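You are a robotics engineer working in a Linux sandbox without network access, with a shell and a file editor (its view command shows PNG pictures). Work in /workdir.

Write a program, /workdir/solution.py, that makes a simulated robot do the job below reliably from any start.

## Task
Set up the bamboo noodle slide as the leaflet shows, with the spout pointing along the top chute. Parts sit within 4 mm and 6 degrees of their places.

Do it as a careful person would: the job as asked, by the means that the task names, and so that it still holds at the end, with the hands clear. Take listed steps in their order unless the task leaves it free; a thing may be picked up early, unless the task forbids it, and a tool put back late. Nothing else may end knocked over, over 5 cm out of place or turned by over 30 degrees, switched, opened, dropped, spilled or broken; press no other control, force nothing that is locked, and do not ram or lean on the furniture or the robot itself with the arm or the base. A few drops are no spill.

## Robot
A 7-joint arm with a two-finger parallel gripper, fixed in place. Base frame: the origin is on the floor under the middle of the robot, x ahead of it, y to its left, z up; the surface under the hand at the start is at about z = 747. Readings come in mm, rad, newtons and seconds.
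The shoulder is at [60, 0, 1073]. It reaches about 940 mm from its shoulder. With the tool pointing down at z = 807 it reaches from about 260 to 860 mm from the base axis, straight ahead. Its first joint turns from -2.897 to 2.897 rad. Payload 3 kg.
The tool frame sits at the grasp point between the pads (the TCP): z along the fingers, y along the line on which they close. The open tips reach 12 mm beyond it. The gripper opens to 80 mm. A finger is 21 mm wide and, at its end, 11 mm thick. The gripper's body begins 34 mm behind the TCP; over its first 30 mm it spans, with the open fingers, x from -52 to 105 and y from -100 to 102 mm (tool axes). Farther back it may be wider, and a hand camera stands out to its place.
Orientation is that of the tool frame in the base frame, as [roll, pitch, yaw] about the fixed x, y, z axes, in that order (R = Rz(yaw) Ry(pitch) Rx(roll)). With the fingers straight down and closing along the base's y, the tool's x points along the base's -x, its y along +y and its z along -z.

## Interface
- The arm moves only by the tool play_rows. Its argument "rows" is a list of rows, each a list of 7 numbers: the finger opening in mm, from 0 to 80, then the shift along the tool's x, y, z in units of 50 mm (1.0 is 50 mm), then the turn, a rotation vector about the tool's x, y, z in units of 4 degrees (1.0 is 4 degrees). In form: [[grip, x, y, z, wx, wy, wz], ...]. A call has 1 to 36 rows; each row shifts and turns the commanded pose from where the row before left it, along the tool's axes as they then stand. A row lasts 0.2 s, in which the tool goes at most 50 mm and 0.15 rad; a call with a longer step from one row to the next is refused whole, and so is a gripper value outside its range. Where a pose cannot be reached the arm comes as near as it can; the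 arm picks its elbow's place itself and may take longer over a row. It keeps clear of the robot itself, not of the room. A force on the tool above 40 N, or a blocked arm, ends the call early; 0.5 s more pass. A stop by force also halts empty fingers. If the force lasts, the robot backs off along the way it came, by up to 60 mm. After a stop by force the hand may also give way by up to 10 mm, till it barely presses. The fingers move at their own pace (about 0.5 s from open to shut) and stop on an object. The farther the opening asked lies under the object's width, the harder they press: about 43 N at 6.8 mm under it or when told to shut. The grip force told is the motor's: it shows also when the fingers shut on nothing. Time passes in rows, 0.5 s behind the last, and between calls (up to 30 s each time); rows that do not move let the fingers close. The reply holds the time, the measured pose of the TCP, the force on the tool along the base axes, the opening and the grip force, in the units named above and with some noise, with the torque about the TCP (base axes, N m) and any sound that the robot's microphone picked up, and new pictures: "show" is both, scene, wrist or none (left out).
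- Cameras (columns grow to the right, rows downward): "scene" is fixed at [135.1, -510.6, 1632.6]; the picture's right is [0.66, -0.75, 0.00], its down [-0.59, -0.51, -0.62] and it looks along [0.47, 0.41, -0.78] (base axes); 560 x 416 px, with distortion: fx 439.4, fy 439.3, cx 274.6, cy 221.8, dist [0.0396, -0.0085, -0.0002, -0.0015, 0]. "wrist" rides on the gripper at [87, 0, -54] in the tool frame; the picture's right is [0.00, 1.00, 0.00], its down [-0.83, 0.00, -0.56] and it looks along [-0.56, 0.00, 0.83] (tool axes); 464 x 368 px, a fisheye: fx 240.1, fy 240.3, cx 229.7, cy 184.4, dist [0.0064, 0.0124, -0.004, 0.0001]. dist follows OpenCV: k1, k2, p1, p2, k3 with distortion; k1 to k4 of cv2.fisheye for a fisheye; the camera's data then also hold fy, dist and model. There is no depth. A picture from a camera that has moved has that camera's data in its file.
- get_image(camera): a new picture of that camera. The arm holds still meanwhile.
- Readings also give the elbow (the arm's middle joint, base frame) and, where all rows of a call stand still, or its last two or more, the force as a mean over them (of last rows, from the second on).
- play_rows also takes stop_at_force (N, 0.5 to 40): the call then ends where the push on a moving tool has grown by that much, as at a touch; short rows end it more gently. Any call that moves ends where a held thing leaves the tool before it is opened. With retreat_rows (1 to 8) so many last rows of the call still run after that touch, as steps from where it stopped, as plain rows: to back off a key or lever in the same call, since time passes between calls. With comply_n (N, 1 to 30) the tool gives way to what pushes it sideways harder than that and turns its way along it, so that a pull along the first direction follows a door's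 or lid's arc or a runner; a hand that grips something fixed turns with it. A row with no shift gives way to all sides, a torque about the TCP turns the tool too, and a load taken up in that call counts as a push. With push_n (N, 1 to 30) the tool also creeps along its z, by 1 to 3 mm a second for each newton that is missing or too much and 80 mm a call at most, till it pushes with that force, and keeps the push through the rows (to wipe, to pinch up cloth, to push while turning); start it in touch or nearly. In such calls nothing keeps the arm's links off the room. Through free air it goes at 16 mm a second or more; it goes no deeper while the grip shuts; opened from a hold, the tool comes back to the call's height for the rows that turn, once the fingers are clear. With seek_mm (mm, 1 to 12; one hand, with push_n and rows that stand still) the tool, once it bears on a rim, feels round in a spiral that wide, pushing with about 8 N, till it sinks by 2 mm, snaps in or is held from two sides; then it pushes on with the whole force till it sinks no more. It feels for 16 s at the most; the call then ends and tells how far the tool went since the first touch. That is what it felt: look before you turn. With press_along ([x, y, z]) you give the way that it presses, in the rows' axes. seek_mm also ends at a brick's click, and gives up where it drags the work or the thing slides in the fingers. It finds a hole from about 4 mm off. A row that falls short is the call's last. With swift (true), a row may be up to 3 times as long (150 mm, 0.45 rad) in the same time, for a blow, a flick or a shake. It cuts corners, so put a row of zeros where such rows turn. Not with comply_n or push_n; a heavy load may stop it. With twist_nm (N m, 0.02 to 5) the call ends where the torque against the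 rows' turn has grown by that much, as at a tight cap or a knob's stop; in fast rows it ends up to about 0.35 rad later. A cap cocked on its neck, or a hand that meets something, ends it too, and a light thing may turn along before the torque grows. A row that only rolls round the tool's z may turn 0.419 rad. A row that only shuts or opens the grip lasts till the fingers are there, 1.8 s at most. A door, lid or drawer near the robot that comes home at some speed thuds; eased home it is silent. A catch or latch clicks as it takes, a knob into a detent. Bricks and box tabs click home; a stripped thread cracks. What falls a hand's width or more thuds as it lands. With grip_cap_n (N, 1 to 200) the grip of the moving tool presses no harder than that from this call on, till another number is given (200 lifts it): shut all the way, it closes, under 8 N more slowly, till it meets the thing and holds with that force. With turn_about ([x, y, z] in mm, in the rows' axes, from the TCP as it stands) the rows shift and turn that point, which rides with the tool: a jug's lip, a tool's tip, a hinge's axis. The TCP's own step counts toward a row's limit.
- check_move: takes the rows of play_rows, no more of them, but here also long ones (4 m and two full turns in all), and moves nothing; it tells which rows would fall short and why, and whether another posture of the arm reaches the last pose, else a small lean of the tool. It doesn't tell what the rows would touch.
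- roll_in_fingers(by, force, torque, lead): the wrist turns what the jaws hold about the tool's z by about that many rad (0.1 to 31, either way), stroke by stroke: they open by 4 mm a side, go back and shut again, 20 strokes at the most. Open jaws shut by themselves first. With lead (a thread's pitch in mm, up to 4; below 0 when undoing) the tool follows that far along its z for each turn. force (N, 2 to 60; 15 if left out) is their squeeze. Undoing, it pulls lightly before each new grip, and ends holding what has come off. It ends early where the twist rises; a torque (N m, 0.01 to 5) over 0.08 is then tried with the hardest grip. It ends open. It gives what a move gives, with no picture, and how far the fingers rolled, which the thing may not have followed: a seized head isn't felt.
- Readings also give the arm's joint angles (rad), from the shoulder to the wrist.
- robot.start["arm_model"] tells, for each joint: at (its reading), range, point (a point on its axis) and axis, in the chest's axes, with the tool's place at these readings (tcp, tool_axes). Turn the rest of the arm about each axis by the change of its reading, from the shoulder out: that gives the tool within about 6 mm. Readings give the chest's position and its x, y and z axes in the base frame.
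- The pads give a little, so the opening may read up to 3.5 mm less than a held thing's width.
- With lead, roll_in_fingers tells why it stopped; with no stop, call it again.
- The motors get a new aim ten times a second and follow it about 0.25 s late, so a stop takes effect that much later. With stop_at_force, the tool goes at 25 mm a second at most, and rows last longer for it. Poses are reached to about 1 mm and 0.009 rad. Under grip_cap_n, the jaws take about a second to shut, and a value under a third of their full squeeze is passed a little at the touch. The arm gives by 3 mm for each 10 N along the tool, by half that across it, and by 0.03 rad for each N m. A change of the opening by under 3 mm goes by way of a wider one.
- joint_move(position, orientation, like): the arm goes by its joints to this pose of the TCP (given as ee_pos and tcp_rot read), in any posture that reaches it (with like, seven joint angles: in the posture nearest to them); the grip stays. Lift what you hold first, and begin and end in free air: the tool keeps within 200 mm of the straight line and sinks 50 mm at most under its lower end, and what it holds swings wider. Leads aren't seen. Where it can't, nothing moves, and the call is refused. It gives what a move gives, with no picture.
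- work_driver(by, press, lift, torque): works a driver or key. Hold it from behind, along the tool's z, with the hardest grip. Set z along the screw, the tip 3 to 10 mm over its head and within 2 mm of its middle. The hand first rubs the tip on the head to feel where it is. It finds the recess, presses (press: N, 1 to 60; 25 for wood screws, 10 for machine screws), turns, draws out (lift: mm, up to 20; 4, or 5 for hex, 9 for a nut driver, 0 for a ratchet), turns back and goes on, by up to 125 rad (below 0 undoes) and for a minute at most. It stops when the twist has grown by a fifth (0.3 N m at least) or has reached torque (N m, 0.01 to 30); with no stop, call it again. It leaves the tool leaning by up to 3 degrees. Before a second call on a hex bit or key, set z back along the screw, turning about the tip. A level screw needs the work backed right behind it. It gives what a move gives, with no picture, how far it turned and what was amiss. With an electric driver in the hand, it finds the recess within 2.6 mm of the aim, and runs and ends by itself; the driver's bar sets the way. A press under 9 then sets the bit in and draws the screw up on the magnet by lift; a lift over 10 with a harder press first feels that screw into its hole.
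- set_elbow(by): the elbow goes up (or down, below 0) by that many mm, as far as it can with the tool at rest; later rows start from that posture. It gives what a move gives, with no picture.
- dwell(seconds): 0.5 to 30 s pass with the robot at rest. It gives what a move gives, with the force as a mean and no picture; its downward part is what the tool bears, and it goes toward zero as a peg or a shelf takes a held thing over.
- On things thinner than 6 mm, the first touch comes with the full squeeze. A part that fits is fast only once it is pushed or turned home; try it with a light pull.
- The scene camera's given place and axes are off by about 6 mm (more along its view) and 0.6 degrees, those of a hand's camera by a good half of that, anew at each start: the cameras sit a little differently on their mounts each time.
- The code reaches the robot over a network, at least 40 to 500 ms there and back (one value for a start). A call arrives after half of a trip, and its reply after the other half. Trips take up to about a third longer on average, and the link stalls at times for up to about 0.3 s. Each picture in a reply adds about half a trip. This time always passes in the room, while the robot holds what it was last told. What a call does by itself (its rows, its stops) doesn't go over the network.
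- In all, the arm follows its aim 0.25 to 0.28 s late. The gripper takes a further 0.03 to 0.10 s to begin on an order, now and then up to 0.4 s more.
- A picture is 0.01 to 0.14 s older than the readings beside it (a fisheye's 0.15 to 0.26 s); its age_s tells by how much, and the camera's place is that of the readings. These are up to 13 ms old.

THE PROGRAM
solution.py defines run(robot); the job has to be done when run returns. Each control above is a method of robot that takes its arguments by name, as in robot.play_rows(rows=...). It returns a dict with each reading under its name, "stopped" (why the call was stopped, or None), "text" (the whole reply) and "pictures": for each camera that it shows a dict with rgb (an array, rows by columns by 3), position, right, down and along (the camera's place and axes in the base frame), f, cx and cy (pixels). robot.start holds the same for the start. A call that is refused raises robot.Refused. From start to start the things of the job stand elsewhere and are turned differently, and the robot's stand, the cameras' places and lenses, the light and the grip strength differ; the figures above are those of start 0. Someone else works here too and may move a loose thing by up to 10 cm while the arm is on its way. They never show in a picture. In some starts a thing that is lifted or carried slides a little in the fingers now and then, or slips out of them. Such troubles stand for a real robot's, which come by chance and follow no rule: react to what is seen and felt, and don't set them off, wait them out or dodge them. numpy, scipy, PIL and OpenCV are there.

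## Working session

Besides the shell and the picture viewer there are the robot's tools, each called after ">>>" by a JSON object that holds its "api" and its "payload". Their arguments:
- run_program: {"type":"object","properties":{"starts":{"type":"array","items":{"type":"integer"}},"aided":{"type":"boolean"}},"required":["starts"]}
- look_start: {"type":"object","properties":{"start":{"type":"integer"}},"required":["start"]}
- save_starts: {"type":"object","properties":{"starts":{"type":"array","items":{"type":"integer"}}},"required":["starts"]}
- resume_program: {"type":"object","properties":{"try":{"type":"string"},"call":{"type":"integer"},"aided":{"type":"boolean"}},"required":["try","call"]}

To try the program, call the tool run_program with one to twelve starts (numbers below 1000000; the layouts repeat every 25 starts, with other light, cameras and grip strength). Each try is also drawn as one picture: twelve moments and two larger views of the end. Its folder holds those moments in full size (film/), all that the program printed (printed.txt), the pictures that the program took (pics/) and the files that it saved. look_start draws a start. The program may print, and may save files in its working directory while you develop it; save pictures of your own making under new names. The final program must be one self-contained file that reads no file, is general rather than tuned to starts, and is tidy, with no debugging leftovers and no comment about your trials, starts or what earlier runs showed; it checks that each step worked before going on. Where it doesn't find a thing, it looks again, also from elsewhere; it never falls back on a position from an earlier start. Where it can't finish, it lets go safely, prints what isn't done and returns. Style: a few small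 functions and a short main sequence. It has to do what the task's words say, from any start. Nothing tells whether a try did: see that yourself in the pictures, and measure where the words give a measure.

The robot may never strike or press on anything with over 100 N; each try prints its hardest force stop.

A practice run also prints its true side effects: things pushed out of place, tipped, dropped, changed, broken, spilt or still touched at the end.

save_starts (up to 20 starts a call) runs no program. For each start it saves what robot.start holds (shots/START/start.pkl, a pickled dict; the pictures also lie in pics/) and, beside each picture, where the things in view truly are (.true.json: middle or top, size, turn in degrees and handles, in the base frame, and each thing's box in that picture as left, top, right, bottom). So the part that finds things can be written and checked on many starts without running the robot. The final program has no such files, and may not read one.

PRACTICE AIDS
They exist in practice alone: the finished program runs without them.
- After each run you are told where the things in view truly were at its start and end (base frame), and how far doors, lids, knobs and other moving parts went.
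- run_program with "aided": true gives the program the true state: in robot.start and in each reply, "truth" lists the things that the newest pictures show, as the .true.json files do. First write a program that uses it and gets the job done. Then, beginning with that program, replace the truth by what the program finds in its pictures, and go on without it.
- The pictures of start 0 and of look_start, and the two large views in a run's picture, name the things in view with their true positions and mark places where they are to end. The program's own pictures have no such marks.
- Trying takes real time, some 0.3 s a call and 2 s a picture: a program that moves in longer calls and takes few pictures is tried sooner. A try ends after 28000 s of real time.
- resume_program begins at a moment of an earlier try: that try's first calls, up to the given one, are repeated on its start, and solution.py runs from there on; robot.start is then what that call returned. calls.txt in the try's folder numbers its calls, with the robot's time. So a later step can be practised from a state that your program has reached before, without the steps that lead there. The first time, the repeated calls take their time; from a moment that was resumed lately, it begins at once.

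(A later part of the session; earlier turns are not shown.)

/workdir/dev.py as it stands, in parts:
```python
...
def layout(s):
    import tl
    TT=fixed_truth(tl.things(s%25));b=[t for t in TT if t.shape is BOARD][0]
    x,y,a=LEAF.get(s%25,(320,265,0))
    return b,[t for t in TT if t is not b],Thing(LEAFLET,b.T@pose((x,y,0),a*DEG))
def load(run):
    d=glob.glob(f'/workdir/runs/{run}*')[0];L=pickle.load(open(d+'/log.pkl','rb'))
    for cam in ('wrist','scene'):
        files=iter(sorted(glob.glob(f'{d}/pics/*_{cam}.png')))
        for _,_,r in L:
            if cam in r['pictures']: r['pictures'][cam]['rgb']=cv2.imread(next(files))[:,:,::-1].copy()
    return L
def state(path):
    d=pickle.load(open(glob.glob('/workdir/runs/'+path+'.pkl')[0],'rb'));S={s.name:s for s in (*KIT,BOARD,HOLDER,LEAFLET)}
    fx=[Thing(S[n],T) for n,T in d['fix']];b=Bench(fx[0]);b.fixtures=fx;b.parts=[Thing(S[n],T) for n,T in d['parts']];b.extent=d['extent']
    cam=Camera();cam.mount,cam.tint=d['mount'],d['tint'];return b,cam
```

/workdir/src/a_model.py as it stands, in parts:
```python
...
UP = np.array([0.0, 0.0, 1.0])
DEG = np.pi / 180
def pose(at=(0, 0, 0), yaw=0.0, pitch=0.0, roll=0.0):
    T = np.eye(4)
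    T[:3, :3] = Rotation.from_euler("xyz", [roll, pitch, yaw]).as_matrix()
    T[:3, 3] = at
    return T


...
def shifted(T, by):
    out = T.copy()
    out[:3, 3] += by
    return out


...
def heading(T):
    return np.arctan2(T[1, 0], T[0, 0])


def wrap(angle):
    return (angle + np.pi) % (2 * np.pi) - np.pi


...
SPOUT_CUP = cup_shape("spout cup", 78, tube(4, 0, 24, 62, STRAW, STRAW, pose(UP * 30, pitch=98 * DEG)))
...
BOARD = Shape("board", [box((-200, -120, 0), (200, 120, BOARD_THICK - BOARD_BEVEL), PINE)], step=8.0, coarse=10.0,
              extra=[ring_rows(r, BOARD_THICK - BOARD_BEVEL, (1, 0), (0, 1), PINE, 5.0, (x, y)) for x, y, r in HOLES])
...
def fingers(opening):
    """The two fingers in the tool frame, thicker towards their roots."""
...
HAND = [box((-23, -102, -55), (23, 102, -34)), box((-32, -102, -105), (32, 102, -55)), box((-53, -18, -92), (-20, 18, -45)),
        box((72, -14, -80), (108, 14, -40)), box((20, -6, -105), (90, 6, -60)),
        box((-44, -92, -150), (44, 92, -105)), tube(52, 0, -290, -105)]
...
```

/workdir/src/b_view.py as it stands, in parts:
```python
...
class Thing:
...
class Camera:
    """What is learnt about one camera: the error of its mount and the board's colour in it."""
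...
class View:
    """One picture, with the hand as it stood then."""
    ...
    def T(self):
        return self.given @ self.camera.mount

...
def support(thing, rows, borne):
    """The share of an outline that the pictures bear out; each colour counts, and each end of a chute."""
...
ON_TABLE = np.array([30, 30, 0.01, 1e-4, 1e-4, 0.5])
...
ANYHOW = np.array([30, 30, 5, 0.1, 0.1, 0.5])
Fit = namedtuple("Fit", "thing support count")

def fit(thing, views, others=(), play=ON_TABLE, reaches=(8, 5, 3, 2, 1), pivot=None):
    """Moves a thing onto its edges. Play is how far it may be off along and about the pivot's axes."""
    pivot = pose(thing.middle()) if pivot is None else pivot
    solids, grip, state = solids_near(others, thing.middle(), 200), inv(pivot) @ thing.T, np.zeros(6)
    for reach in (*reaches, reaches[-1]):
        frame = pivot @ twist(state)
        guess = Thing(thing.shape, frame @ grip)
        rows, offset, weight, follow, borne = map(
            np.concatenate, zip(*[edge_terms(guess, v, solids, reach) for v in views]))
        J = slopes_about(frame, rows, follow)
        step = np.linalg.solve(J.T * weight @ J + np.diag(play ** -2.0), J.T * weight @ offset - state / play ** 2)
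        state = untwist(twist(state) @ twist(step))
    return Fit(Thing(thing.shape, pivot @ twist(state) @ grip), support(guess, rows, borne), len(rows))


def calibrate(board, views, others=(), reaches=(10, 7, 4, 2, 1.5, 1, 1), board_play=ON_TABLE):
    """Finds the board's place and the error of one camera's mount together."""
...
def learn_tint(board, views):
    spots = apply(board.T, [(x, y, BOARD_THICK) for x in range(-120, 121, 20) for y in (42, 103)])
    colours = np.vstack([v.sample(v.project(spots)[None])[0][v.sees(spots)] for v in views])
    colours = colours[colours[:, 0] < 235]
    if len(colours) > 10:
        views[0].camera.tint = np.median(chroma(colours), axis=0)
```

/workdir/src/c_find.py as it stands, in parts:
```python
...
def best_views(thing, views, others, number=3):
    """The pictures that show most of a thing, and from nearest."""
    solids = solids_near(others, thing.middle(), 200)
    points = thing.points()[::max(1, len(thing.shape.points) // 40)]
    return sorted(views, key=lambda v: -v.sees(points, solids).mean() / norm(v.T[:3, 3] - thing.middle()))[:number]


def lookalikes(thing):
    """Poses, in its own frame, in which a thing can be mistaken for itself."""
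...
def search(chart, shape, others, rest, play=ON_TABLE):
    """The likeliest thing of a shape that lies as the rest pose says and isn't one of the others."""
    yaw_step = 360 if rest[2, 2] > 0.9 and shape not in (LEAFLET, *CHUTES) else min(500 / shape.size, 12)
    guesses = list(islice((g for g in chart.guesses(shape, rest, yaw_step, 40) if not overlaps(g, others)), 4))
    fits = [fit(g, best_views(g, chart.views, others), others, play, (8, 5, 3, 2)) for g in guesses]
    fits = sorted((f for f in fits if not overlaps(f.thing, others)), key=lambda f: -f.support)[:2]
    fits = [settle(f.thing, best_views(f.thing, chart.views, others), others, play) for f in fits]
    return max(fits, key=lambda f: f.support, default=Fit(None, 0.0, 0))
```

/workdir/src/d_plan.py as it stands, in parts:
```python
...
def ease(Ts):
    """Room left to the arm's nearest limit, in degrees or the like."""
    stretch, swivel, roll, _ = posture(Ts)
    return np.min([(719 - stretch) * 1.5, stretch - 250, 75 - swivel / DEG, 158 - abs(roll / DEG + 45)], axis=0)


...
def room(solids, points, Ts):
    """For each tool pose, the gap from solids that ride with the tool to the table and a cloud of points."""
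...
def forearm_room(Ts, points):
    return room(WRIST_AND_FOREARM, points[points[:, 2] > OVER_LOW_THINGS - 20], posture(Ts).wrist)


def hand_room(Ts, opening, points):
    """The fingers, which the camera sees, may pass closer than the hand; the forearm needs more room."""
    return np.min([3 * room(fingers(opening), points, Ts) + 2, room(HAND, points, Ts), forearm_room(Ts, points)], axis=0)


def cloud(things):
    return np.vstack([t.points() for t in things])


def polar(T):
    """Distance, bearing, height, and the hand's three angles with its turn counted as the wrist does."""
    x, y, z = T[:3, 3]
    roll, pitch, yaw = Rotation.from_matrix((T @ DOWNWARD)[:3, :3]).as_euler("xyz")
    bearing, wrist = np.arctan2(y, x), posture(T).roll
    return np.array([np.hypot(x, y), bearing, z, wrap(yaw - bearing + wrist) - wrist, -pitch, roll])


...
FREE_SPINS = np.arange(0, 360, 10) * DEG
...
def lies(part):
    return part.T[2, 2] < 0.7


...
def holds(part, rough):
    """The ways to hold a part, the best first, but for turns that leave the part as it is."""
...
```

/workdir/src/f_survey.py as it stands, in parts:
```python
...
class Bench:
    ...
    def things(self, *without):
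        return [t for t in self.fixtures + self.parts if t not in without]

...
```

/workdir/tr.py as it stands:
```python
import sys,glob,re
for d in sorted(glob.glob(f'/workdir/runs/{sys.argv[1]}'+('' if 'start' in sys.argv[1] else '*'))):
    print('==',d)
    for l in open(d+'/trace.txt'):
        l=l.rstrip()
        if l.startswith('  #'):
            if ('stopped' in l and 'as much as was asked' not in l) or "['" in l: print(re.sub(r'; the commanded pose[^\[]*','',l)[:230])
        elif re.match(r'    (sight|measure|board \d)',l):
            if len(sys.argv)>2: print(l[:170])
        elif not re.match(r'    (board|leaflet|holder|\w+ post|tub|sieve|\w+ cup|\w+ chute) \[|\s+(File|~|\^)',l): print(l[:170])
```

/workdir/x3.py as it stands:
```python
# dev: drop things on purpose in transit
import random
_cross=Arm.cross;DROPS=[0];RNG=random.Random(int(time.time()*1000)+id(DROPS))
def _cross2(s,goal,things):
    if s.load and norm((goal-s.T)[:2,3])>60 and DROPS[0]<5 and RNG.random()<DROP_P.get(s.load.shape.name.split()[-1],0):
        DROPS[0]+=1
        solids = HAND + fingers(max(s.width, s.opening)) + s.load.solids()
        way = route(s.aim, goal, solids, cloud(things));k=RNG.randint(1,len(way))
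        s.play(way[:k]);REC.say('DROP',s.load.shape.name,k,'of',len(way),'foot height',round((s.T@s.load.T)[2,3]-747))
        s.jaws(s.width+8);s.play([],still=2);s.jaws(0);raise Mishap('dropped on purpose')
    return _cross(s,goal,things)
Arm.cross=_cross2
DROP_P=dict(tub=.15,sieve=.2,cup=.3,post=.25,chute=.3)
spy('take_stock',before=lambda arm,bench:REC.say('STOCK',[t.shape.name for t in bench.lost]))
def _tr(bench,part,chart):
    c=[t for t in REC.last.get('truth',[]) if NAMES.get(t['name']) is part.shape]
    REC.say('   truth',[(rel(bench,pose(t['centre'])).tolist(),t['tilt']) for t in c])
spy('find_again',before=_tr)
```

>>> {"api": "run_program", "payload": {"starts": [3,20,23,12,13,15,16,22], "aided": true}}

```text
start 3: the program ran to its end; ended at 265 s after 97 calls; force stops 0; side effects: none; picture: runs/020_start3/film.png
truly, at the start (base frame, mm): socket board middle [559.0, 165.0, 760.0], turned -88.0 degrees; shortest bamboo post middle [748.0, 382.0, 782.0], turned -16.0 degrees; shortest bamboo post middle [776.0, -124.0, 782.0], turned -43.0 degrees; short bamboo post middle [742.0, 136.0, 809.0], turned -94.0 degrees; short bamboo post middle [729.0, -32.0, 809.0], turned -94.0 degrees; tall bamboo post middle [755.0, 303.0, 832.0], turned -94.0 degrees; tall bamboo post middle [738.0, 80.0, 832.0], turned -94.0 degrees; tallest bamboo post middle [747.0, 192.0, 857.0], turned -94.0 degrees; long bamboo chute middle [563.0, 435.0, 777.0], turned -2.0 degrees; short bamboo chute middle [631.0, 657.0, 776.0], turned -27.0 degrees; long bamboo chute middle [650.0, 548.0, 777.0], turned 179.0 degrees; bamboo dipping cup middle [533.0, -283.0, 774.0], turned -152.0 degrees; bamboo dipping cup middle [455.0, -267.0, 774.0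], turned 83.0 degrees; bamboo spout cup middle [699.0, -367.0, 786.0], turned -95.0 degrees; small cedar tub middle [486.0, -138.0, 772.0], turned -60.0 degrees; woven noodle sieve middle [671.0, -164.0, 768.0], turned -100.0 degrees
truly, at the end (base frame, mm): socket board middle [559.0, 165.0, 760.0], turned -88.0 degrees; shortest bamboo post middle [748.0, 382.0, 782.0], turned -16.0 degrees; shortest bamboo post middle [776.0, -124.0, 782.0], turned -43.0 degrees; short bamboo post middle [742.0, 136.0, 809.0], turned -94.0 degrees; short bamboo post middle [729.0, -32.0, 809.0], turned -94.0 degrees; tall bamboo post middle [755.0, 303.0, 832.0], turned -94.0 degrees; tall bamboo post middle [738.0, 80.0, 832.0], turned -94.0 degrees; tallest bamboo post middle [747.0, 192.0, 857.0], turned -94.0 degrees; long bamboo chute middle [563.0, 435.0, 777.0], turned -2.0 degrees; short bamboo chute middle [631.0, 657.0, 776.0], turned -27.0 degrees; long bamboo chute middle [650.0, 548.0, 777.0], turned 179.0 degrees; bamboo dipping cup middle [586.0, -117.0, 771.0], turned 167.0 degrees; bamboo dipping cup middle [455.0, -267.0, 774.0], turned 83.0 degrees; bamboo spout cup middle [699.0, -367.0, 786.0], turned -95.0 degrees; leaflet middle [955.0, -65.0, 880.0], turned -86.0 degrees
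Trying again: dropped on purpose
Trying again: dropped on purpose
Trying again: dropped on purpose
Stopped: the dipping cup has fallen where it can't be gripped. Not set up: dipping cup, dipping cup, shortest post, shortest post, short post, short post, tall post, tall post, tallest post, long chute, short chute, long chute, spout cup.
cpu 69

start 20: the program ran to its end; ended at 417 s after 125 calls; force stops 0; side effects: none; picture: runs/020_start20/film.png
truly, at the start (base frame, mm): socket board middle [336.0, 461.0, 760.0], turned -49.0 degrees; shortest bamboo post middle [446.0, 727.0, 782.0], turned 53.0 degrees; shortest bamboo post middle [648.0, 475.0, 782.0], turned -123.0 degrees; short bamboo post middle [461.0, 602.0, 809.0], turned -45.0 degrees; short bamboo post middle [580.0, 484.0, 809.0], turned -45.0 degrees; tall bamboo post middle [342.0, 721.0, 832.0], turned -45.0 degrees; tall bamboo post middle [501.0, 563.0, 832.0], turned -45.0 degrees; tallest bamboo post middle [421.0, 642.0, 857.0], turned -45.0 degrees; long bamboo chute middle [178.0, 685.0, 777.0], turned 43.0 degrees; short bamboo chute middle [112.0, 728.0, 776.0], turned -135.0 degrees; long bamboo chute middle [-47.0, 817.0, 777.0], turned 176.0 degrees; bamboo dipping cup middle [737.0, 168.0, 774.0], turned 11.0 degrees; bamboo dipping cup middle [492.0, 181.0, 774.0], turned 40.0 degrees; bamboo spout cup middle [709.0, 294.0, 786.0], turned 38.0 degrees; small cedar tub middle [614.0, 137.0, 772.0], turned 38.0 degrees; woven noodle sieve middle [605.0, 336.0, 768.0], turned -45.0 degrees
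truly, at the end (base frame, mm): socket board middle [336.0, 461.0, 760.0], turned -49.0 degrees; shortest bamboo post middle [446.0, 727.0, 782.0], turned 53.0 degrees; shortest bamboo post middle [269.0, 429.0, 790.0], turned -53.0 degrees; short bamboo post middle [461.0, 602.0, 809.0], turned -45.0 degrees; short bamboo post middle [580.0, 484.0, 809.0], turned -45.0 degrees; tall bamboo post middle [342.0, 721.0, 832.0], turned -45.0 degrees; tall bamboo post middle [501.0, 563.0, 832.0], turned -45.0 degrees; tallest bamboo post middle [422.0, 641.0, 857.0], turned -45.0 degrees; long bamboo chute middle [178.0, 685.0, 777.0], turned 43.0 degrees; short bamboo chute middle [112.0, 728.0, 776.0], turned -135.0 degrees; long bamboo chute middle [-47.0, 817.0, 777.0], turned 176.0 degrees; bamboo dipping cup middle [324.0, 477.0, 782.0], turned 52.0 degrees; bamboo dipping cup middle [378.0, 418.0, 782.0], turned 90.0 degrees; bamboo spout cup middle [709.0, 294.0, 786.0], turned 38.0 degrees; small cedar tub middle [212.0, 519.0, 780.0], turned 99.0 degrees; woven noodle sieve middle [212.0, 518.0, 798.0], turned -2.0 degrees
Trying again: dropped on purpose
Stopped: not found: tallest post. Not set up: shortest post, short post, short post, tall post, tall post, tallest post, long chute, short chute, long chute, spout cup.
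cpu 107

start 23: the program ran to its end; ended at 319 s after 95 calls; force stops 0; side effects: none; picture: runs/020_start23/film.png
truly, at the start (base frame, mm): socket board middle [556.0, 78.0, 760.0], turned -89.0 degrees; shortest bamboo post middle [857.0, 212.0, 782.0], turned 25.0 degrees; shortest bamboo post middle [752.0, -133.0, 782.0], turned 79.0 degrees; short bamboo post middle [752.0, 103.0, 809.0], turned -91.0 degrees; short bamboo post middle [748.0, -64.0, 809.0], turned -91.0 degrees; tall bamboo post middle [756.0, 271.0, 832.0], turned -91.0 degrees; tall bamboo post middle [751.0, 48.0, 832.0], turned -91.0 degrees; tallest bamboo post middle [753.0, 159.0, 857.0], turned -91.0 degrees; long bamboo chute middle [709.0, 363.0, 777.0], turned 7.0 degrees; short bamboo chute middle [653.0, 623.0, 776.0], turned -170.0 degrees; long bamboo chute middle [647.0, 473.0, 777.0], turned 5.0 degrees; bamboo dipping cup middle [477.0, -312.0, 774.0], turned -85.0 degrees; bamboo dipping cup middle [669.0, -356.0, 774.0], turned -91.0 degrees; bamboo spout cup middle [530.0, -395.0, 786.0], turned -174.0 degrees; small cedar tub middle [494.0, -206.0, 772.0], turned 78.0 degrees; woven noodle sieve middle [688.0, -237.0, 768.0], turned -74.0 degrees
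truly, at the end (base frame, mm): socket board middle [556.0, 78.0, 760.0], turned -89.0 degrees; shortest bamboo post middle [857.0, 212.0, 782.0], turned 25.0 degrees; shortest bamboo post middle [752.0, -133.0, 782.0], turned 79.0 degrees; short bamboo post middle [752.0, 103.0, 809.0], turned -91.0 degrees; short bamboo post middle [748.0, -64.0, 809.0], turned -91.0 degrees; tall bamboo post middle [756.0, 271.0, 832.0], turned -91.0 degrees; tall bamboo post middle [512.0, -322.0, 760.0], turned -34.0 degrees; tallest bamboo post middle [753.0, 159.0, 857.0], turned -91.0 degrees; long bamboo chute middle [709.0, 363.0, 777.0], turned 7.0 degrees; short bamboo chute middle [653.0, 623.0, 776.0], turned -170.0 degrees; long bamboo chute middle [647.0, 473.0, 777.0], turned 5.0 degrees; bamboo dipping cup middle [476.0, -310.0, 774.0], turned -85.0 degrees; bamboo dipping cup middle [669.0, -356.0, 774.0], turned -91.0 degrees; bamboo spout cup middle [530.0, -398.0, 786.0], turned -169.0 degrees; small cedar tub middle [500.0, 203.0, 780.0], turned 128.0 degrees; woven noodle sieve middle [537.0, 133.0, 809.0], turned -25.0 degrees
Trying again: dropped on purpose
Trying again: dropped on purpose
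Stopped: the tall post has fallen where it can't be gripped. Not set up: sieve, dipping cup, dipping cup, shortest post, shortest post, short post, short post, tall post, tall post, tallest post, long chute, short chute, long chute, spout cup.
cpu 101

start 12: the program ran to its end; ended at 511 s after 168 calls; force stops 0; side effects: none; picture: runs/020_start12/film.png
truly, at the start (base frame, mm): socket board middle [394.0, 399.0, 760.0], turned -48.0 degrees; shortest bamboo post middle [632.0, 561.0, 782.0], turned -24.0 degrees; shortest bamboo post middle [536.0, 717.0, 782.0], turned -8.0 degrees; short bamboo post middle [527.0, 519.0, 809.0], turned -47.0 degrees; short bamboo post middle [641.0, 396.0, 809.0], turned -47.0 degrees; tall bamboo post middle [413.0, 642.0, 832.0], turned -47.0 degrees; tall bamboo post middle [565.0, 478.0, 832.0], turned -47.0 degrees; tallest bamboo post middle [489.0, 560.0, 857.0], turned -47.0 degrees; long bamboo chute middle [226.0, 609.0, 777.0], turned 47.0 degrees; short bamboo chute middle [171.0, 691.0, 776.0], turned -142.0 degrees; long bamboo chute middle [143.0, 793.0, 777.0], turned -142.0 degrees; bamboo dipping cup middle [662.0, 20.0, 774.0], turned 144.0 degrees; bamboo dipping cup middle [680.0, 231.0, 774.0], turned 36.0 degrees; bamboo spout cup middle [854.0, 181.0, 786.0], turned -97.0 degrees; small cedar tub middle [591.0, 131.0, 772.0], turned 59.0 degrees; woven noodle sieve middle [776.0, 63.0, 768.0], turned -52.0 degrees
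truly, at the end (base frame, mm): socket board middle [394.0, 399.0, 760.0], turned -48.0 degrees; shortest bamboo post middle [328.0, 367.0, 790.0], turned -174.0 degrees; shortest bamboo post middle [408.0, 278.0, 790.0], turned 31.0 degrees; short bamboo post middle [501.0, 357.0, 786.0], turned -153.0 degrees; short bamboo post middle [478.0, 281.0, 813.0], turned -17.0 degrees; tall bamboo post middle [413.0, 642.0, 832.0], turned -47.0 degrees; tall bamboo post middle [565.0, 478.0, 832.0], turned -47.0 degrees; tallest bamboo post middle [601.0, 106.0, 853.0], turned -85.0 degrees; long bamboo chute middle [226.0, 609.0, 777.0], turned 47.0 degrees; short bamboo chute middle [171.0, 691.0, 776.0], turned -142.0 degrees; long bamboo chute middle [143.0, 793.0, 777.0], turned -142.0 degrees; bamboo dipping cup middle [435.0, 356.0, 782.0], turned -145.0 degrees; bamboo dipping cup middle [382.0, 416.0, 782.0], turned 36.0 degrees; bamboo spout cup middle [854.0, 181.0, 786.0], turned -97.0 degrees; small cedar tub middle [269.0, 456.0, 780.0], turned 112.0 degrees; woven noodle sieve middle [269.0, 455.0, 798.0], turned 11.0 degrees
Trying again: stopped in row 7: the held thing left the tool; the commanded pose is now the measured one
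Trying again: the tub isn't where it was
Trying again: dropped on purpose
Stopped: the short post has fallen where it can't be gripped. Not set up: short post, tall post, tall post, tallest post, long chute, short chute, long chute, spout cup.
cpu 132

start 13: the program ran to its end; ended at 360 s after 103 calls; force stops 0; side effects: none; picture: runs/020_start13/film.png
truly, at the start (base frame, mm): socket board middle [399.0, 415.0, 760.0], turned -49.0 degrees; shortest bamboo post middle [617.0, 523.0, 782.0], turned 93.0 degrees; shortest bamboo post middle [492.0, 683.0, 782.0], turned -46.0 degrees; short bamboo post middle [532.0, 532.0, 809.0], turned -45.0 degrees; short bamboo post middle [651.0, 413.0, 809.0], turned -45.0 degrees; tall bamboo post middle [413.0, 651.0, 832.0], turned -45.0 degrees; tall bamboo post middle [571.0, 492.0, 832.0], turned -45.0 degrees; tallest bamboo post middle [492.0, 571.0, 857.0], turned -45.0 degrees; long bamboo chute middle [254.0, 641.0, 777.0], turned 45.0 degrees; short bamboo chute middle [218.0, 716.0, 776.0], turned -127.0 degrees; long bamboo chute middle [99.0, 749.0, 777.0], turned -136.0 degrees; bamboo dipping cup middle [887.0, 155.0, 774.0], turned 159.0 degrees; bamboo dipping cup middle [605.0, 234.0, 774.0], turned 43.0 degrees; bamboo spout cup middle [590.0, 117.0, 786.0], turned -122.0 degrees; small cedar tub middle [658.0, 35.0, 772.0], turned 136.0 degrees; woven noodle sieve middle [737.0, 175.0, 768.0], turned -125.0 degrees
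truly, at the end (base frame, mm): socket board middle [399.0, 415.0, 760.0], turned -49.0 degrees; shortest bamboo post middle [617.0, 523.0, 782.0], turned 93.0 degrees; shortest bamboo post middle [323.0, 325.0, 786.0], turned 102.0 degrees; short bamboo post middle [532.0, 532.0, 809.0], turned -45.0 degrees; short bamboo post middle [651.0, 413.0, 809.0], turned -45.0 degrees; tall bamboo post middle [651.0, 0.0, 828.0], turned -135.0 degrees; tall bamboo post middle [571.0, 492.0, 832.0], turned -45.0 degrees; tallest bamboo post middle [492.0, 571.0, 857.0], turned -45.0 degrees; long bamboo chute middle [254.0, 641.0, 777.0], turned 45.0 degrees; short bamboo chute middle [218.0, 716.0, 776.0], turned -127.0 degrees; long bamboo chute middle [99.0, 749.0, 777.0], turned -136.0 degrees; bamboo dipping cup middle [389.0, 433.0, 782.0], turned -32.0 degrees; bamboo dipping cup middle [439.0, 371.0, 782.0], turned 73.0 degrees; bamboo spout cup middle [590.0, 117.0, 786.0], turned -122.0 degrees; small cedar tub middle [276.0, 474.0, 780.0], turned -163.0 degrees; woven noodle sieve middle [275.0, 475.0, 798.0], turned -76.0 degrees
Trying again: dropped on purpose
Stopped: the shortest post has fallen where it can't be gripped. Not set up: shortest post, shortest post, short post, short post, tall post, tall post, tallest post, long chute, short chute, long chute, spout cup.
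cpu 120

start 15: the program ran to its end; ended at 945 s after 347 calls; force stops 0; side effects: slide top was dropped, not set down; slide chute0 was dropped, not set down; picture: runs/020_start15/film.png
truly, at the start (base frame, mm): socket board middle [439.0, 418.0, 760.0], turned -46.0 degrees; shortest bamboo post middle [415.0, 808.0, 782.0], turned -67.0 degrees; shortest bamboo post middle [740.0, 399.0, 782.0], turned -169.0 degrees; short bamboo post middle [553.0, 586.0, 809.0], turned -43.0 degrees; short bamboo post middle [676.0, 472.0, 809.0], turned -43.0 degrees; tall bamboo post middle [430.0, 701.0, 832.0], turned -43.0 degrees; tall bamboo post middle [594.0, 548.0, 832.0], turned -43.0 degrees; tallest bamboo post middle [512.0, 625.0, 857.0], turned -43.0 degrees; long bamboo chute middle [88.0, 809.0, 777.0], turned 43.0 degrees; short bamboo chute middle [217.0, 649.0, 776.0], turned -124.0 degrees; long bamboo chute middle [207.0, 823.0, 777.0], turned -136.0 degrees; bamboo dipping cup middle [760.0, 55.0, 774.0], turned -137.0 degrees; bamboo dipping cup middle [784.0, 159.0, 774.0], turned -28.0 degrees; bamboo spout cup middle [853.0, 288.0, 786.0], turned -125.0 degrees; small cedar tub middle [613.0, 184.0, 772.0], turned -132.0 degrees; woven noodle sieve middle [711.0, 301.0, 768.0], turned -45.0 degrees
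truly, at the end (base frame, mm): socket board middle [439.0, 418.0, 760.0], turned -46.0 degrees; short bamboo post middle [585.0, 358.0, 813.0], turned 167.0 degrees; short bamboo post middle [528.0, 303.0, 813.0], turned -13.0 degrees; tall bamboo post middle [534.0, 427.0, 836.0], turned -23.0 degrees; tall bamboo post middle [451.0, 513.0, 836.0], turned -53.0 degrees; tallest bamboo post middle [375.0, 593.0, 861.0], turned -31.0 degrees; long bamboo chute middle [493.0, 471.0, 935.0], turned -46.0 degrees; short bamboo chute middle [557.0, 331.0, 888.0], turned -136.0 degrees; long bamboo chute middle [416.0, 341.0, 843.0], turned 134.0 degrees; bamboo dipping cup middle [482.0, 376.0, 782.0], turned -127.0 degrees; bamboo dipping cup middle [427.0, 434.0, 782.0], turned -18.0 degrees; bamboo spout cup middle [389.0, 579.0, 994.0], turned -48.0 degrees; small cedar tub middle [313.0, 470.0, 780.0], turned -93.0 degrees; woven noodle sieve middle [313.0, 469.0, 798.0], turned -14.0 degrees; post holder middle [553.0, 587.0, 757.0], turned -43.0 degrees
Trying again: dropped on purpose
Trying again: dropped on purpose
Trying again: dropped on purpose
Trying again: dropped on purpose
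Trying again: the long chute isn't where it was
Trying again: dropped on purpose
The slide is set up.
cpu 180

start 16: the program ran to its end; ended at 1767 s after 362 calls; force stops 0; side effects: none; picture: runs/020_start16/film.png
truly, at the start (base frame, mm): socket board middle [522.0, -47.0, 760.0], turned -92.0 degrees; shortest bamboo post middle [811.0, 7.0, 782.0], turned -89.0 degrees; shortest bamboo post middle [835.0, -71.0, 782.0], turned -29.0 degrees; short bamboo post middle [694.0, -50.0, 809.0], turned -91.0 degrees; short bamboo post middle [692.0, -218.0, 809.0], turned -91.0 degrees; tall bamboo post middle [697.0, 118.0, 832.0], turned -91.0 degrees; tall bamboo post middle [694.0, -106.0, 832.0], turned -91.0 degrees; tallest bamboo post middle [695.0, 6.0, 857.0], turned -91.0 degrees; long bamboo chute middle [541.0, 222.0, 777.0], turned 2.0 degrees; short bamboo chute middle [527.0, 319.0, 776.0], turned -6.0 degrees; long bamboo chute middle [631.0, 454.0, 777.0], turned 179.0 degrees; bamboo dipping cup middle [551.0, -600.0, 774.0], turned 96.0 degrees; bamboo dipping cup middle [490.0, -445.0, 774.0], turned 78.0 degrees; bamboo spout cup middle [683.0, -532.0, 786.0], turned 108.0 degrees; small cedar tub middle [506.0, -341.0, 772.0], turned -87.0 degrees; woven noodle sieve middle [716.0, -376.0, 768.0], turned -16.0 degrees
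truly, at the end (base frame, mm): socket board middle [522.0, -47.0, 760.0], turned -92.0 degrees; shortest bamboo post middle [453.0, -26.0, 790.0], turned -122.0 degrees; shortest bamboo post middle [835.0, -71.0, 782.0], turned -29.0 degrees; short bamboo post middle [694.0, -50.0, 809.0], turned -91.0 degrees; short bamboo post middle [692.0, -218.0, 809.0], turned -91.0 degrees; tall bamboo post middle [697.0, 118.0, 832.0], turned -91.0 degrees; tall bamboo post middle [694.0, -106.0, 832.0], turned -91.0 degrees; tallest bamboo post middle [696.0, 6.0, 857.0], turned -94.0 degrees; long bamboo chute middle [541.0, 222.0, 777.0], turned 2.0 degrees; short bamboo chute middle [527.0, 319.0, 776.0], turned -6.0 degrees; long bamboo chute middle [631.0, 454.0, 777.0], turned 179.0 degrees; bamboo dipping cup middle [526.0, -28.0, 782.0], turned 126.0 degrees; bamboo dipping cup middle [523.0, -108.0, 782.0], turned 89.0 degrees; bamboo spout cup middle [683.0, -532.0, 786.0], turned 108.0 degrees; small cedar tub middle [472.0, 79.0, 780.0], turned -39.0 degrees; woven noodle sieve middle [471.0, 79.0, 798.0], turned 27.0 degrees
Trying again: dropped on purpose
Trying again: dropped on purpose
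Trying again: the tallest post isn't where it was
Trying again: the tallest post isn't where it was
Trying again: the tallest post isn't where it was
Trying again: the tallest post isn't where it was
Trying again: the tallest post isn't where it was
Trying again: the tallest post isn't where it was
Trying again: the tallest post isn't where it was
Trying again: the tallest post isn't where it was
Trying again: the tallest post isn't where it was
Trying again: the tallest post isn't where it was
Trying again: the tallest post isn't where it was
Trying again: the tallest post isn't where it was
Trying again: the tallest post isn't where it was
Trying again: the tallest post isn't where it was
Trying again: the tallest post isn't where it was
Trying again: the tallest post isn't where it was
Trying again: the tallest post isn't where it was
Trying again: the tallest post isn't where it was
Trying again: the tallest post isn't where it was
Trying again: the tallest post isn't where it was
Trying again: the tallest post isn't where it was
Trying again: the tallest post isn't where it was
Trying again: the tallest post isn't where it was
Trying again: the tallest post isn't where it was
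Trying again: the tallest post isn't where it was
Trying again: the tallest post isn't where it was
Trying again: the tallest post isn't where it was
Stopped: not found: tallest post. Not set up: shortest post, short post, short post, tall post, tall post, tallest post, long chute, short chute, long chute, spout cup.
cpu 902

start 22: the program ran to its end; ended at 365 s after 124 calls; force stops 0; side effects: none; picture: runs/020_start22/film.png
truly, at the start (base frame, mm): socket board middle [392.0, 404.0, 760.0], turned -42.0 degrees; shortest bamboo post middle [350.0, 759.0, 782.0], turned -148.0 degrees; shortest bamboo post middle [543.0, 647.0, 782.0], turned -163.0 degrees; short bamboo post middle [522.0, 531.0, 809.0], turned -48.0 degrees; short bamboo post middle [635.0, 407.0, 809.0], turned -48.0 degrees; tall bamboo post middle [408.0, 655.0, 832.0], turned -48.0 degrees; tall bamboo post middle [559.0, 489.0, 832.0], turned -48.0 degrees; tallest bamboo post middle [484.0, 572.0, 857.0], turned -48.0 degrees; long bamboo chute middle [224.0, 602.0, 777.0], turned 43.0 degrees; short bamboo chute middle [75.0, 803.0, 776.0], turned -128.0 degrees; long bamboo chute middle [133.0, 686.0, 777.0], turned -142.0 degrees; bamboo dipping cup middle [888.0, 123.0, 774.0], turned -70.0 degrees; bamboo dipping cup middle [706.0, -46.0, 774.0], turned 88.0 degrees; bamboo spout cup middle [797.0, 82.0, 786.0], turned 152.0 degrees; small cedar tub middle [604.0, 211.0, 772.0], turned -147.0 degrees; woven noodle sieve middle [749.0, 302.0, 768.0], turned 171.0 degrees
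truly, at the end (base frame, mm): socket board middle [392.0, 404.0, 760.0], turned -42.0 degrees; shortest bamboo post middle [331.0, 365.0, 790.0], turned -167.0 degrees; shortest bamboo post middle [376.0, 291.0, 786.0], turned 143.0 degrees; short bamboo post middle [522.0, 531.0, 809.0], turned -48.0 degrees; short bamboo post middle [635.0, 407.0, 809.0], turned -48.0 degrees; tall bamboo post middle [408.0, 655.0, 832.0], turned -48.0 degrees; tall bamboo post middle [559.0, 489.0, 832.0], turned -48.0 degrees; tallest bamboo post middle [607.0, 46.0, 853.0], turned -94.0 degrees; long bamboo chute middle [224.0, 602.0, 777.0], turned 43.0 degrees; short bamboo chute middle [75.0, 803.0, 776.0], turned -128.0 degrees; long bamboo chute middle [133.0, 686.0, 777.0], turned -142.0 degrees; bamboo dipping cup middle [439.0, 365.0, 782.0], turned 100.0 degrees; bamboo dipping cup middle [380.0, 418.0, 782.0], turned 113.0 degrees; bamboo spout cup middle [797.0, 82.0, 786.0], turned 152.0 degrees; small cedar tub middle [264.0, 447.0, 780.0], turned -109.0 degrees; woven noodle sieve middle [264.0, 447.0, 798.0], turned -152.0 degrees
Trying again: dropped on purpose
Stopped: the shortest post has fallen where it can't be gripped. Not set up: shortest post, short post, short post, tall post, tall post, tallest post, long chute, short chute, long chute, spout cup.
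cpu 115
```

```bash
cd /workdir
python tr.py 020 | grep -E "^(==|DROP|FIND|STOCK|   truth|MISHAP|CARRY.*lying)" | grep -v purpose | awk '/start16/{n=0} {n++} n<22 || /^==/{print; if(/^==/) n=0}' | cut -c1-170
```

```text
== /workdir/runs/020_start12
MISHAP stopped in row 7: the held thing left the tool; the commanded pose is now the measured one (last fit 0.95/171)
STOCK ['tub']
   truth [([277, -12, 25], 0)]
FIND tub found [278 -12   0] est-true [ 0.9  0.2 -0.4] tilt 0.0/0
MISHAP the tub isn't where it was (last fit 0.08/190)
STOCK ['tub']
   truth [([337, -36, 25], 0)]
FIND tub found [338 -34   0] est-true [ 1.   0.5 -0.5] tilt 0.0/0
DROP short post 16 of 32 foot height 100
STOCK ['short post']
   truth [([103, 51, 39], 90), ([144, -17, 66], 0)]
FIND short post found [47 67 37] est-true [ 1.6  0.8 -1.2] tilt 89.2/90
== /workdir/runs/020_start13
DROP shortest post 35 of 46 foot height 155
STOCK ['shortest post']
   truth [([61, 237, 35], 0), ([18, -115, 39], 90)]
FIND shortest post found [ 34 -85  41] est-true [-1.  -1.1  0.1] tilt 92.4/90
== /workdir/runs/020_start15
DROP shortest post 4 of 14 foot height 94
STOCK ['shortest post']
   truth [([-297, 252, 35], 0), ([169, 163, 35], 0)]
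FIND shortest post found [168 163  -1] est-true [-0.8  1.1 -0.8] tilt 0.0/0
DROP tallest post 10 of 29 foot height 166
STOCK ['tallest post']
   truth [([360, -128, 106], 0)]
FIND tallest post found [ 358 -128    0] est-true [-1.   1.   0.3] tilt 0.0/0
DROP tallest post 22 of 24 foot height 169
STOCK ['tallest post']
   truth [([-154, 11, 132], 0)]
FIND tallest post found [-155   11   27] est-true [-0.5  1.2  0.5] tilt 0.0/0
DROP tallest post 1 of 4 foot height 73
STOCK ['tallest post']
   truth [([-154, 10, 132], 0)]
FIND tallest post found [-155   11   26] est-true [-0.4  0.9  0.4] tilt 0.0/0
MISHAP the long chute isn't where it was (last fit 0.04/313)
STOCK ['long chute']
   truth [([-551, 83, 30], 0), ([-451, 113, 30], 0)]
FIND long chute found [-552   82   -1] est-true [-1.4  0.1 -0.3] tilt 0.0/0 yaw -0.3
DROP long chute 9 of 24 foot height 242
== /workdir/runs/020_start16
DROP shortest post 19 of 20 foot height 241
STOCK ['shortest post']
   truth [([-21, -42, 61], 0), ([14, 314, 35], 0)]
FIND shortest post found [-22 -42  24] est-true [-0.4  0.7 -1.6] tilt 0.0/0
DROP tallest post 2 of 19 foot height 93
STOCK ['tallest post']
   truth [([-59, 173, 110], 0)]
FIND tallest post found [-59 173  94] est-true [ 0.6  0.2 90.1] tilt 0.0/0
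MISHAP the tallest post isn't where it was (last fit 0.13/229)
STOCK ['tallest post']
   truth [([-59, 173, 110], 0)]
FIND tallest post found [-60 173  93] est-true [-0.1  0.9 89. ] tilt 0.0/0
MISHAP the tallest post isn't where it was (last fit 0.10/226)
STOCK ['tallest post']
   truth [([-59, 173, 110], 0)]
FIND tallest post found [-59 173  94] est-true [ 0.4  0.5 90.3] tilt 0.0/0
MISHAP the tallest post isn't where it was (last fit 0.13/227)
STOCK ['tallest post']
   truth [([-59, 173, 110], 0)]
FIND tallest post found [-60 173  94] est-true [-0.1  0.8 90.4] tilt 0.0/0
MISHAP the tallest post isn't where it was (last fit 0.12/230)
== /workdir/runs/020_start20
DROP tallest post 1 of 23 foot height 62
STOCK ['tallest post']
   truth [([-78, 183, 110], 0)]
FIND tallest post lost [-83 186  62] est-true [-0.1  5.7 57.9] tilt 0.4/0
   truth [([-78, 183, 110], 0)]
FIND tallest post lost [-83 186  62] est-true [-0.1  5.7 57.9] tilt 0.4/0
   truth [([-78, 183, 110], 0)]
FIND tallest post lost [-83 186  62] est-true [-0.1  5.7 57.9] tilt 0.4/0
== /workdir/runs/020_start22
DROP shortest post 15 of 19 foot height 118
STOCK ['shortest post']
   truth [([-20, -71, 43], 0), ([63, -95, 39], 90)]
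FIND shortest post found [ 61 -60  38] est-true [ 0.5 -0.3 -1.2] tilt 90.4/90
== /workdir/runs/020_start23
DROP sieve 16 of 19 foot height 92
STOCK ['sieve']
   truth [([-55, -18, 62], 37)]
FIND sieve lost [-69 -25  92] est-true [-7.1 13.6 50.8] tilt 0.3/37
   truth [([-55, -18, 62], 37)]
FIND sieve lost [-69 -25  92] est-true [-7.1 13.6 50.8] tilt 0.3/37
   truth [([-55, -18, 62], 37)]
FIND sieve found [272 354   5] est-true [ 373.9 -320.5  -36.1] tilt 9.3/37
DROP tall post 17 of 18 foot height 93
STOCK ['tall post']
   truth [([-189, 203, 85], 0), ([400, -50, 13], 90)]
FIND tall post found [334  -4  12] est-true [-0.4  0.2 -0.8] tilt 90.2/90
== /workdir/runs/020_start3
DROP tub 10 of 16 foot height 91
STOCK ['tub']
   truth [([66, -25, 51], 0)]
FIND tub found [ 67 -26  26] est-true [-0.8 -0.9 -0.5] tilt 0.0/0
DROP sieve 9 of 19 foot height 92
STOCK ['sieve']
   truth [([165, 27, 47], 0)]
FIND sieve found [166  26  26] est-true [-1.1 -0.6  0.2] tilt 0.0/0
DROP dipping cup 5 of 16 foot height 92
STOCK ['dipping cup']
   truth [([282, 16, 24], 90), ([426, -121, 27], 0)]
FIND dipping cup found [309   8  25] est-true [-0.7 -0.9  0.8] tilt 90.5/90
```

```bash
cd /workdir && cat > t20.py <<'E'
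from dev import *
import re
def last_state(run):
    f=max(glob.glob(f'runs/{run}/state*.pkl'),key=lambda p:int(re.findall(r'state(\d+)',p)[0]));return state(f[5:-4])
if __name__=='__main__':
  for s in (12,13,22,23,3):
    bench,cam=last_state(f'020_start{s}')
    part=[t for t in bench.parts if lies(t)][0];others=bench.things(part);pts=cloud(others)
    print(s,part.shape.name,part.T[:3,3],part.T[:3,2],len(holds(part,True)))
    for h in holds(part,True):
        if h.opening>h.width+15: continue
        tools=np.array([part.T@pose(yaw=a)@h.T for a in FREE_SPINS]);e=np.minimum(ease(tools),ease([shifted(t,UP*60) for t in tools]));ok=(e>14)&(tools[:,2,2]<-.55)
        lean=np.degrees(np.arctan2(h.T[0,2],-h.T[2,2]))
        if not ok.any(): print('   ',h.T[:3,3],round(lean),'none',e[tools[:,2,2]<-.55].max(initial=-99).round());continue
        g=hand_room(tools[ok],h.opening,pts);k=g.argmax();T=tools[ok][k]
        print('   ',h.T[:3,3],round(lean),g[k].round(),room(fingers(h.opening),pts,[T]),room(HAND,pts,[T]),forearm_room([T],pts),np.degrees(polar(T)[3:]).round())
E
python t20.py | cut -c1-110 | awk 'NR<=40 || /^[0-9]/'
```

```text
12 short post [476.03 409.4  784.  ] [ 0.46 -0.89  0.01] 24
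    [-7.  0. 86.] 38 -10.0 [-0.95] [-10.24] [-1.43] [-119.  -47.  -30.]
    [-7.  0. 86.] 45 -10.0 [-0.48] [-10.42] [25.13] [-114.  -41.  -27.]
    [-7.  0. 86.] 52 -10.0 [-0.13] [-10.34] [30.] [-110.  -35.  -25.]
    [-7.  0. 86.] 60 -9.0 [-3.64] [-8.76] [30.] [-116.  -22.  -44.]
    [-7.  0. 86.] 90 -6.0 [-0.76] [-5.58] [30.] [-96.   1. -20.]
    [-7.  0. 86.] -90 -8.0 [-3.4] [-6.49] [30.] [84. -1. 20.]
    [-7.  0. 86.] -52 -12.0 [-4.61] [-9.94] [30.] [63. 32. 36.]
    [-7.  0. 86.] -60 -12.0 [-4.62] [-10.32] [30.] [68. 25. 33.]
    [-7.  0. 58.] 52 -12.0 [-4.47] [-12.25] [30.] [-125.  -27.  -46.]
    [-7.  0. 58.] 60 -9.0 [-3.55] [-5.24] [30.] [-114.  -25.  -33.]
    [-7.  0. 58.] 90 none 14.0
    [-7.  0. 58.] -90 -4.0 [-2.15] [8.09] [30.] [82. -1. 20.]
13 shortest post [356.15 331.55 787.57] [-0.97 -0.22 -0.04] 30
    [-7.  0. 40.] 38 none -30.0
    [-7.  0. 40.] 45 none -6.0
    [-7.  0. 35.] 38 none -31.0
    [-7.  0. 40.] 52 none 7.0
    [-7.  0. 40.] 60 -24.0 [-2.25] [-23.69] [30.] [167. -25.  45.]
    [-7.  0. 40.] 90 20.0 [6.11] [25.05] [30.] [147.  -2. -10.]
    [-7.  0. 40.] -90 -1.0 [-0.99] [11.12] [30.] [-33.   2.  10.]
    [-7.  0. 40.] -52 none 5.0
    [-7.  0. 40.] -60 -20.0 [-5.19] [-19.83] [30.] [-12.  25. -45.]
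    [-7.  0. 35.] 45 none -7.0
    [-7.  0. 35.] 52 none 7.0
    [-7.  0. 35.] 60 -24.0 [-3.2] [-24.31] [30.] [168. -25.  45.]
    [-7.  0. 35.] 90 18.0 [5.39] [25.06] [30.] [148.  -2. -10.]
    [-7.  0. 35.] -90 -4.0 [-2.1] [11.12] [30.] [-33.   2.  10.]
    [-7.  0. 35.] -60 -21.0 [-3.92] [-21.14] [30.] [-11.  25. -45.]
22 shortest post [397.77 318.47 785.04] [-0.61 -0.79 -0.01] 30
    [-7.  0. 40.] 38 none -62.0
    [-7.  0. 40.] 45 none -43.0
    [-7.  0. 35.] 38 none -62.0
    [-7.  0. 40.] 52 none -25.0
    [-7.  0. 40.] 60 none 1.0
    [-7.  0. 40.] 90 1.0 [3.2] [1.39] [30.] [195.  -0.  10.]
    [-7.  0. 40.] -90 -4.0 [-1.98] [1.39] [30.] [15.  0.  0.]
    [-7.  0. 40.] -52 none -28.0
    [-7.  0. 40.] -60 none 3.0
    [-7.  0. 35.] 45 none -43.0
23 tall post [ 557.35 -254.96  759.46] [-0.57 -0.82 -0.  ] 22
3 dipping cup [ 579.28 -144.76  772.03] [ 0.22  0.98 -0.01] 6
```

```bash
cd /workdir && cat > t21.py <<'E'
import pickle,glob,numpy as np,re
for d in sorted(glob.glob('runs/019*')+glob.glob('runs/020*')):
    L=pickle.load(open(d+'/log.pkl','rb'));seen={};tr=open(d+'/trace.txt').read()
    car=[(int(a),b) for a,b in re.findall(r'CARRY #(\d+) ([a-z ]+) \[',tr)]
    prev={}
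    for i,(n,kw,r) in enumerate(L):
        if 'truth' not in r or not r['pictures']: continue
        for t in r['truth']:
            c=np.array(t['centre']);k=t['name'];P=seen.setdefault(k,[])
            new=all(np.linalg.norm(c-p[0])>8 for p in P)
            if new and i>20 and P and np.linalg.norm(c[:2]-np.array(r['ee_pos'][:2]))>0 and r['gripper_width']>10 and r['finger_force']<3:
                j=min(P,key=lambda p:np.linalg.norm(c-p[0]))
                cur=[b for a,b in car if a<=i][-1:]
                if abs(c[2]-j[0][2])<2: print(d[5:],i,k,'moved',np.linalg.norm(c-j[0]).round(),'last seen there',j[1],'target',cur,[a for a,b in car if a<=i][-1:])
            if new: P.append([c,i])
            else: min(P,key=lambda p:np.linalg.norm(c-p[0]))[1]=i
E
python t21.py | head -30
```

```text
019_start1 315 long bamboo chute moved 84.0 last seen there 312 target ['long chute'] [312]
019_start3 69 bamboo dipping cup moved 57.0 last seen there 63 target ['dipping cup'] [59]
019_start3 75 bamboo dipping cup moved 70.0 last seen there 73 target ['dipping cup'] [73]
020_start12 28 small cedar tub moved 58.0 last seen there 22 target ['tub'] [18]
020_start15 84 shortest bamboo post moved 68.0 last seen there 75 target ['shortest post'] [71]
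020_start15 265 long bamboo chute moved 72.0 last seen there 263 target ['long chute'] [263]
020_start15 312 long bamboo chute moved 30.0 last seen there 275 target ['long chute'] [299]
```

```bash
cd /workdir && python - <<'E'
p='src/b_view.py';s=open(p).read()
s=s.replace('Fit = namedtuple("Fit", "thing support count")','Fit = namedtuple("Fit", "thing support count hits")')
s=s.replace('support(guess, rows, borne), len(rows))','support(guess, rows, borne), len(rows), borne.sum())')
open(p,'w').write(s)
p='src/c_find.py';s=open(p).read()
s=s.replace('Fit(None, 0.0, 0)','Fit(None, 0.0, 0, 0.0)')
open(p,'w').write(s)
E
cat > t22.py <<'E'
from dev import *
for s in (0,1,2,3,4,5,6,7,9,14,17,24):
    L=pickle.load(open(f'runs/008_start{s}/log.pkl','rb'));cam=Camera();V=[View(r,'wrist',cam) for r in L[1:]]
    b,TT,leaf=layout(s)
    board=Thing(BOARD,b.T@pose((3,-3,0),0.01));learn_tint(board,V);calibrate(board,V);learn_tint(board,V)
    out=[]
    for t in TT:
        if t.shape is SPOUT_CUP or t.shape in CHUTES:
            O=[o for o in TT if o is not t];vs=best_views(t,V[:7],O);t0=fit(t,vs,O,ON_TABLE,(3,2,1)).thing
            F=[fit(Thing(t.shape,t0.T@T),vs,O,ON_TABLE,(4,2)) for T in lookalikes(t)]
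            err=np.array([max(norm((f.thing.T-t0.T)[:2,3])/3,abs(wrap(heading(f.thing.T)-heading(t.T)))/DEG/8) for f in F])
            r=[]
            for key in (lambda f:f.support,lambda f:f.hits,lambda f:f.hits-.25*f.count,lambda f:f.hits*f.support):
                k=np.array([key(f) for f in F]);r.append(k[err<1].max(initial=0)/k[err>=1].max(initial=1e-9))
            out.append(t.shape.name[:5]+' '+' '.join(f'{x:.2f}' for x in r))
    print(s,' | '.join(out),flush=True)
E
python t22.py
```

```text
0 long  3.86 1.15 1.21 4.43 | short 2.34 1.25 1.38 3.92 | long  2.14 1.17 1.25 3.77 | spout 1.43 1.11 1.29 1.64
1 long  3.14 1.13 1.18 3.53 | short 2.34 1.26 1.40 3.89 | long  2.57 1.15 1.23 2.95 | spout 1.25 1.00 1.09 1.26
2 long  2.79 1.15 1.22 5.16 | short 2.30 1.21 1.35 3.46 | long  1.75 1.07 1.11 1.86 | spout 1.41 1.09 1.18 1.55
3 long  3.84 1.16 1.23 5.02 | short 2.11 1.21 1.43 2.64 | long  2.07 1.15 1.22 3.48 | spout 1.00 1.08 1.13 1.13
4 long  2.46 1.10 1.17 3.35 | short 1.92 1.17 1.23 2.36 | long  2.19 1.14 1.25 2.85 | spout 1.33 1.14 1.32 1.56
5 long  2.76 1.02 1.06 4.11 | short 2.36 1.21 1.41 3.15 | long  1.94 1.17 1.32 2.77 | spout 1.47 1.10 1.34 1.68
6 long  2.39 1.09 1.15 2.61 | short 1.82 1.09 1.14 1.99 | long  2.20 1.17 1.31 3.22 | spout 1.15 1.04 1.06 1.20
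7 long  2.70 1.12 1.17 3.27 | short 2.29 1.18 1.27 3.87 | long  2.86 1.15 1.26 3.90 | spout 1.22 1.06 1.08 1.32
9 long  3.12 1.12 1.18 3.66 | short 2.20 1.19 1.30 3.47 | long  2.08 1.10 1.14 2.27 | spout 1.15 1.06 1.08 1.21
14 long  3.74 1.11 1.16 7.13 | short 2.27 1.27 1.53 3.46 | long  2.60 1.17 1.32 3.63 | spout 1.44 1.16 1.38 1.74
17 long  3.04 1.14 1.20 3.46 | short 2.36 1.27 1.40 3.77 | long  2.29 1.08 1.13 2.48 | spout 1.14 1.07 1.10 1.22
24 long  2.76 1.11 1.17 3.37 | short 2.13 1.25 1.41 3.41 | long  2.51 1.12 1.23 3.20 | spout 1.47 1.14 1.25 1.71
```

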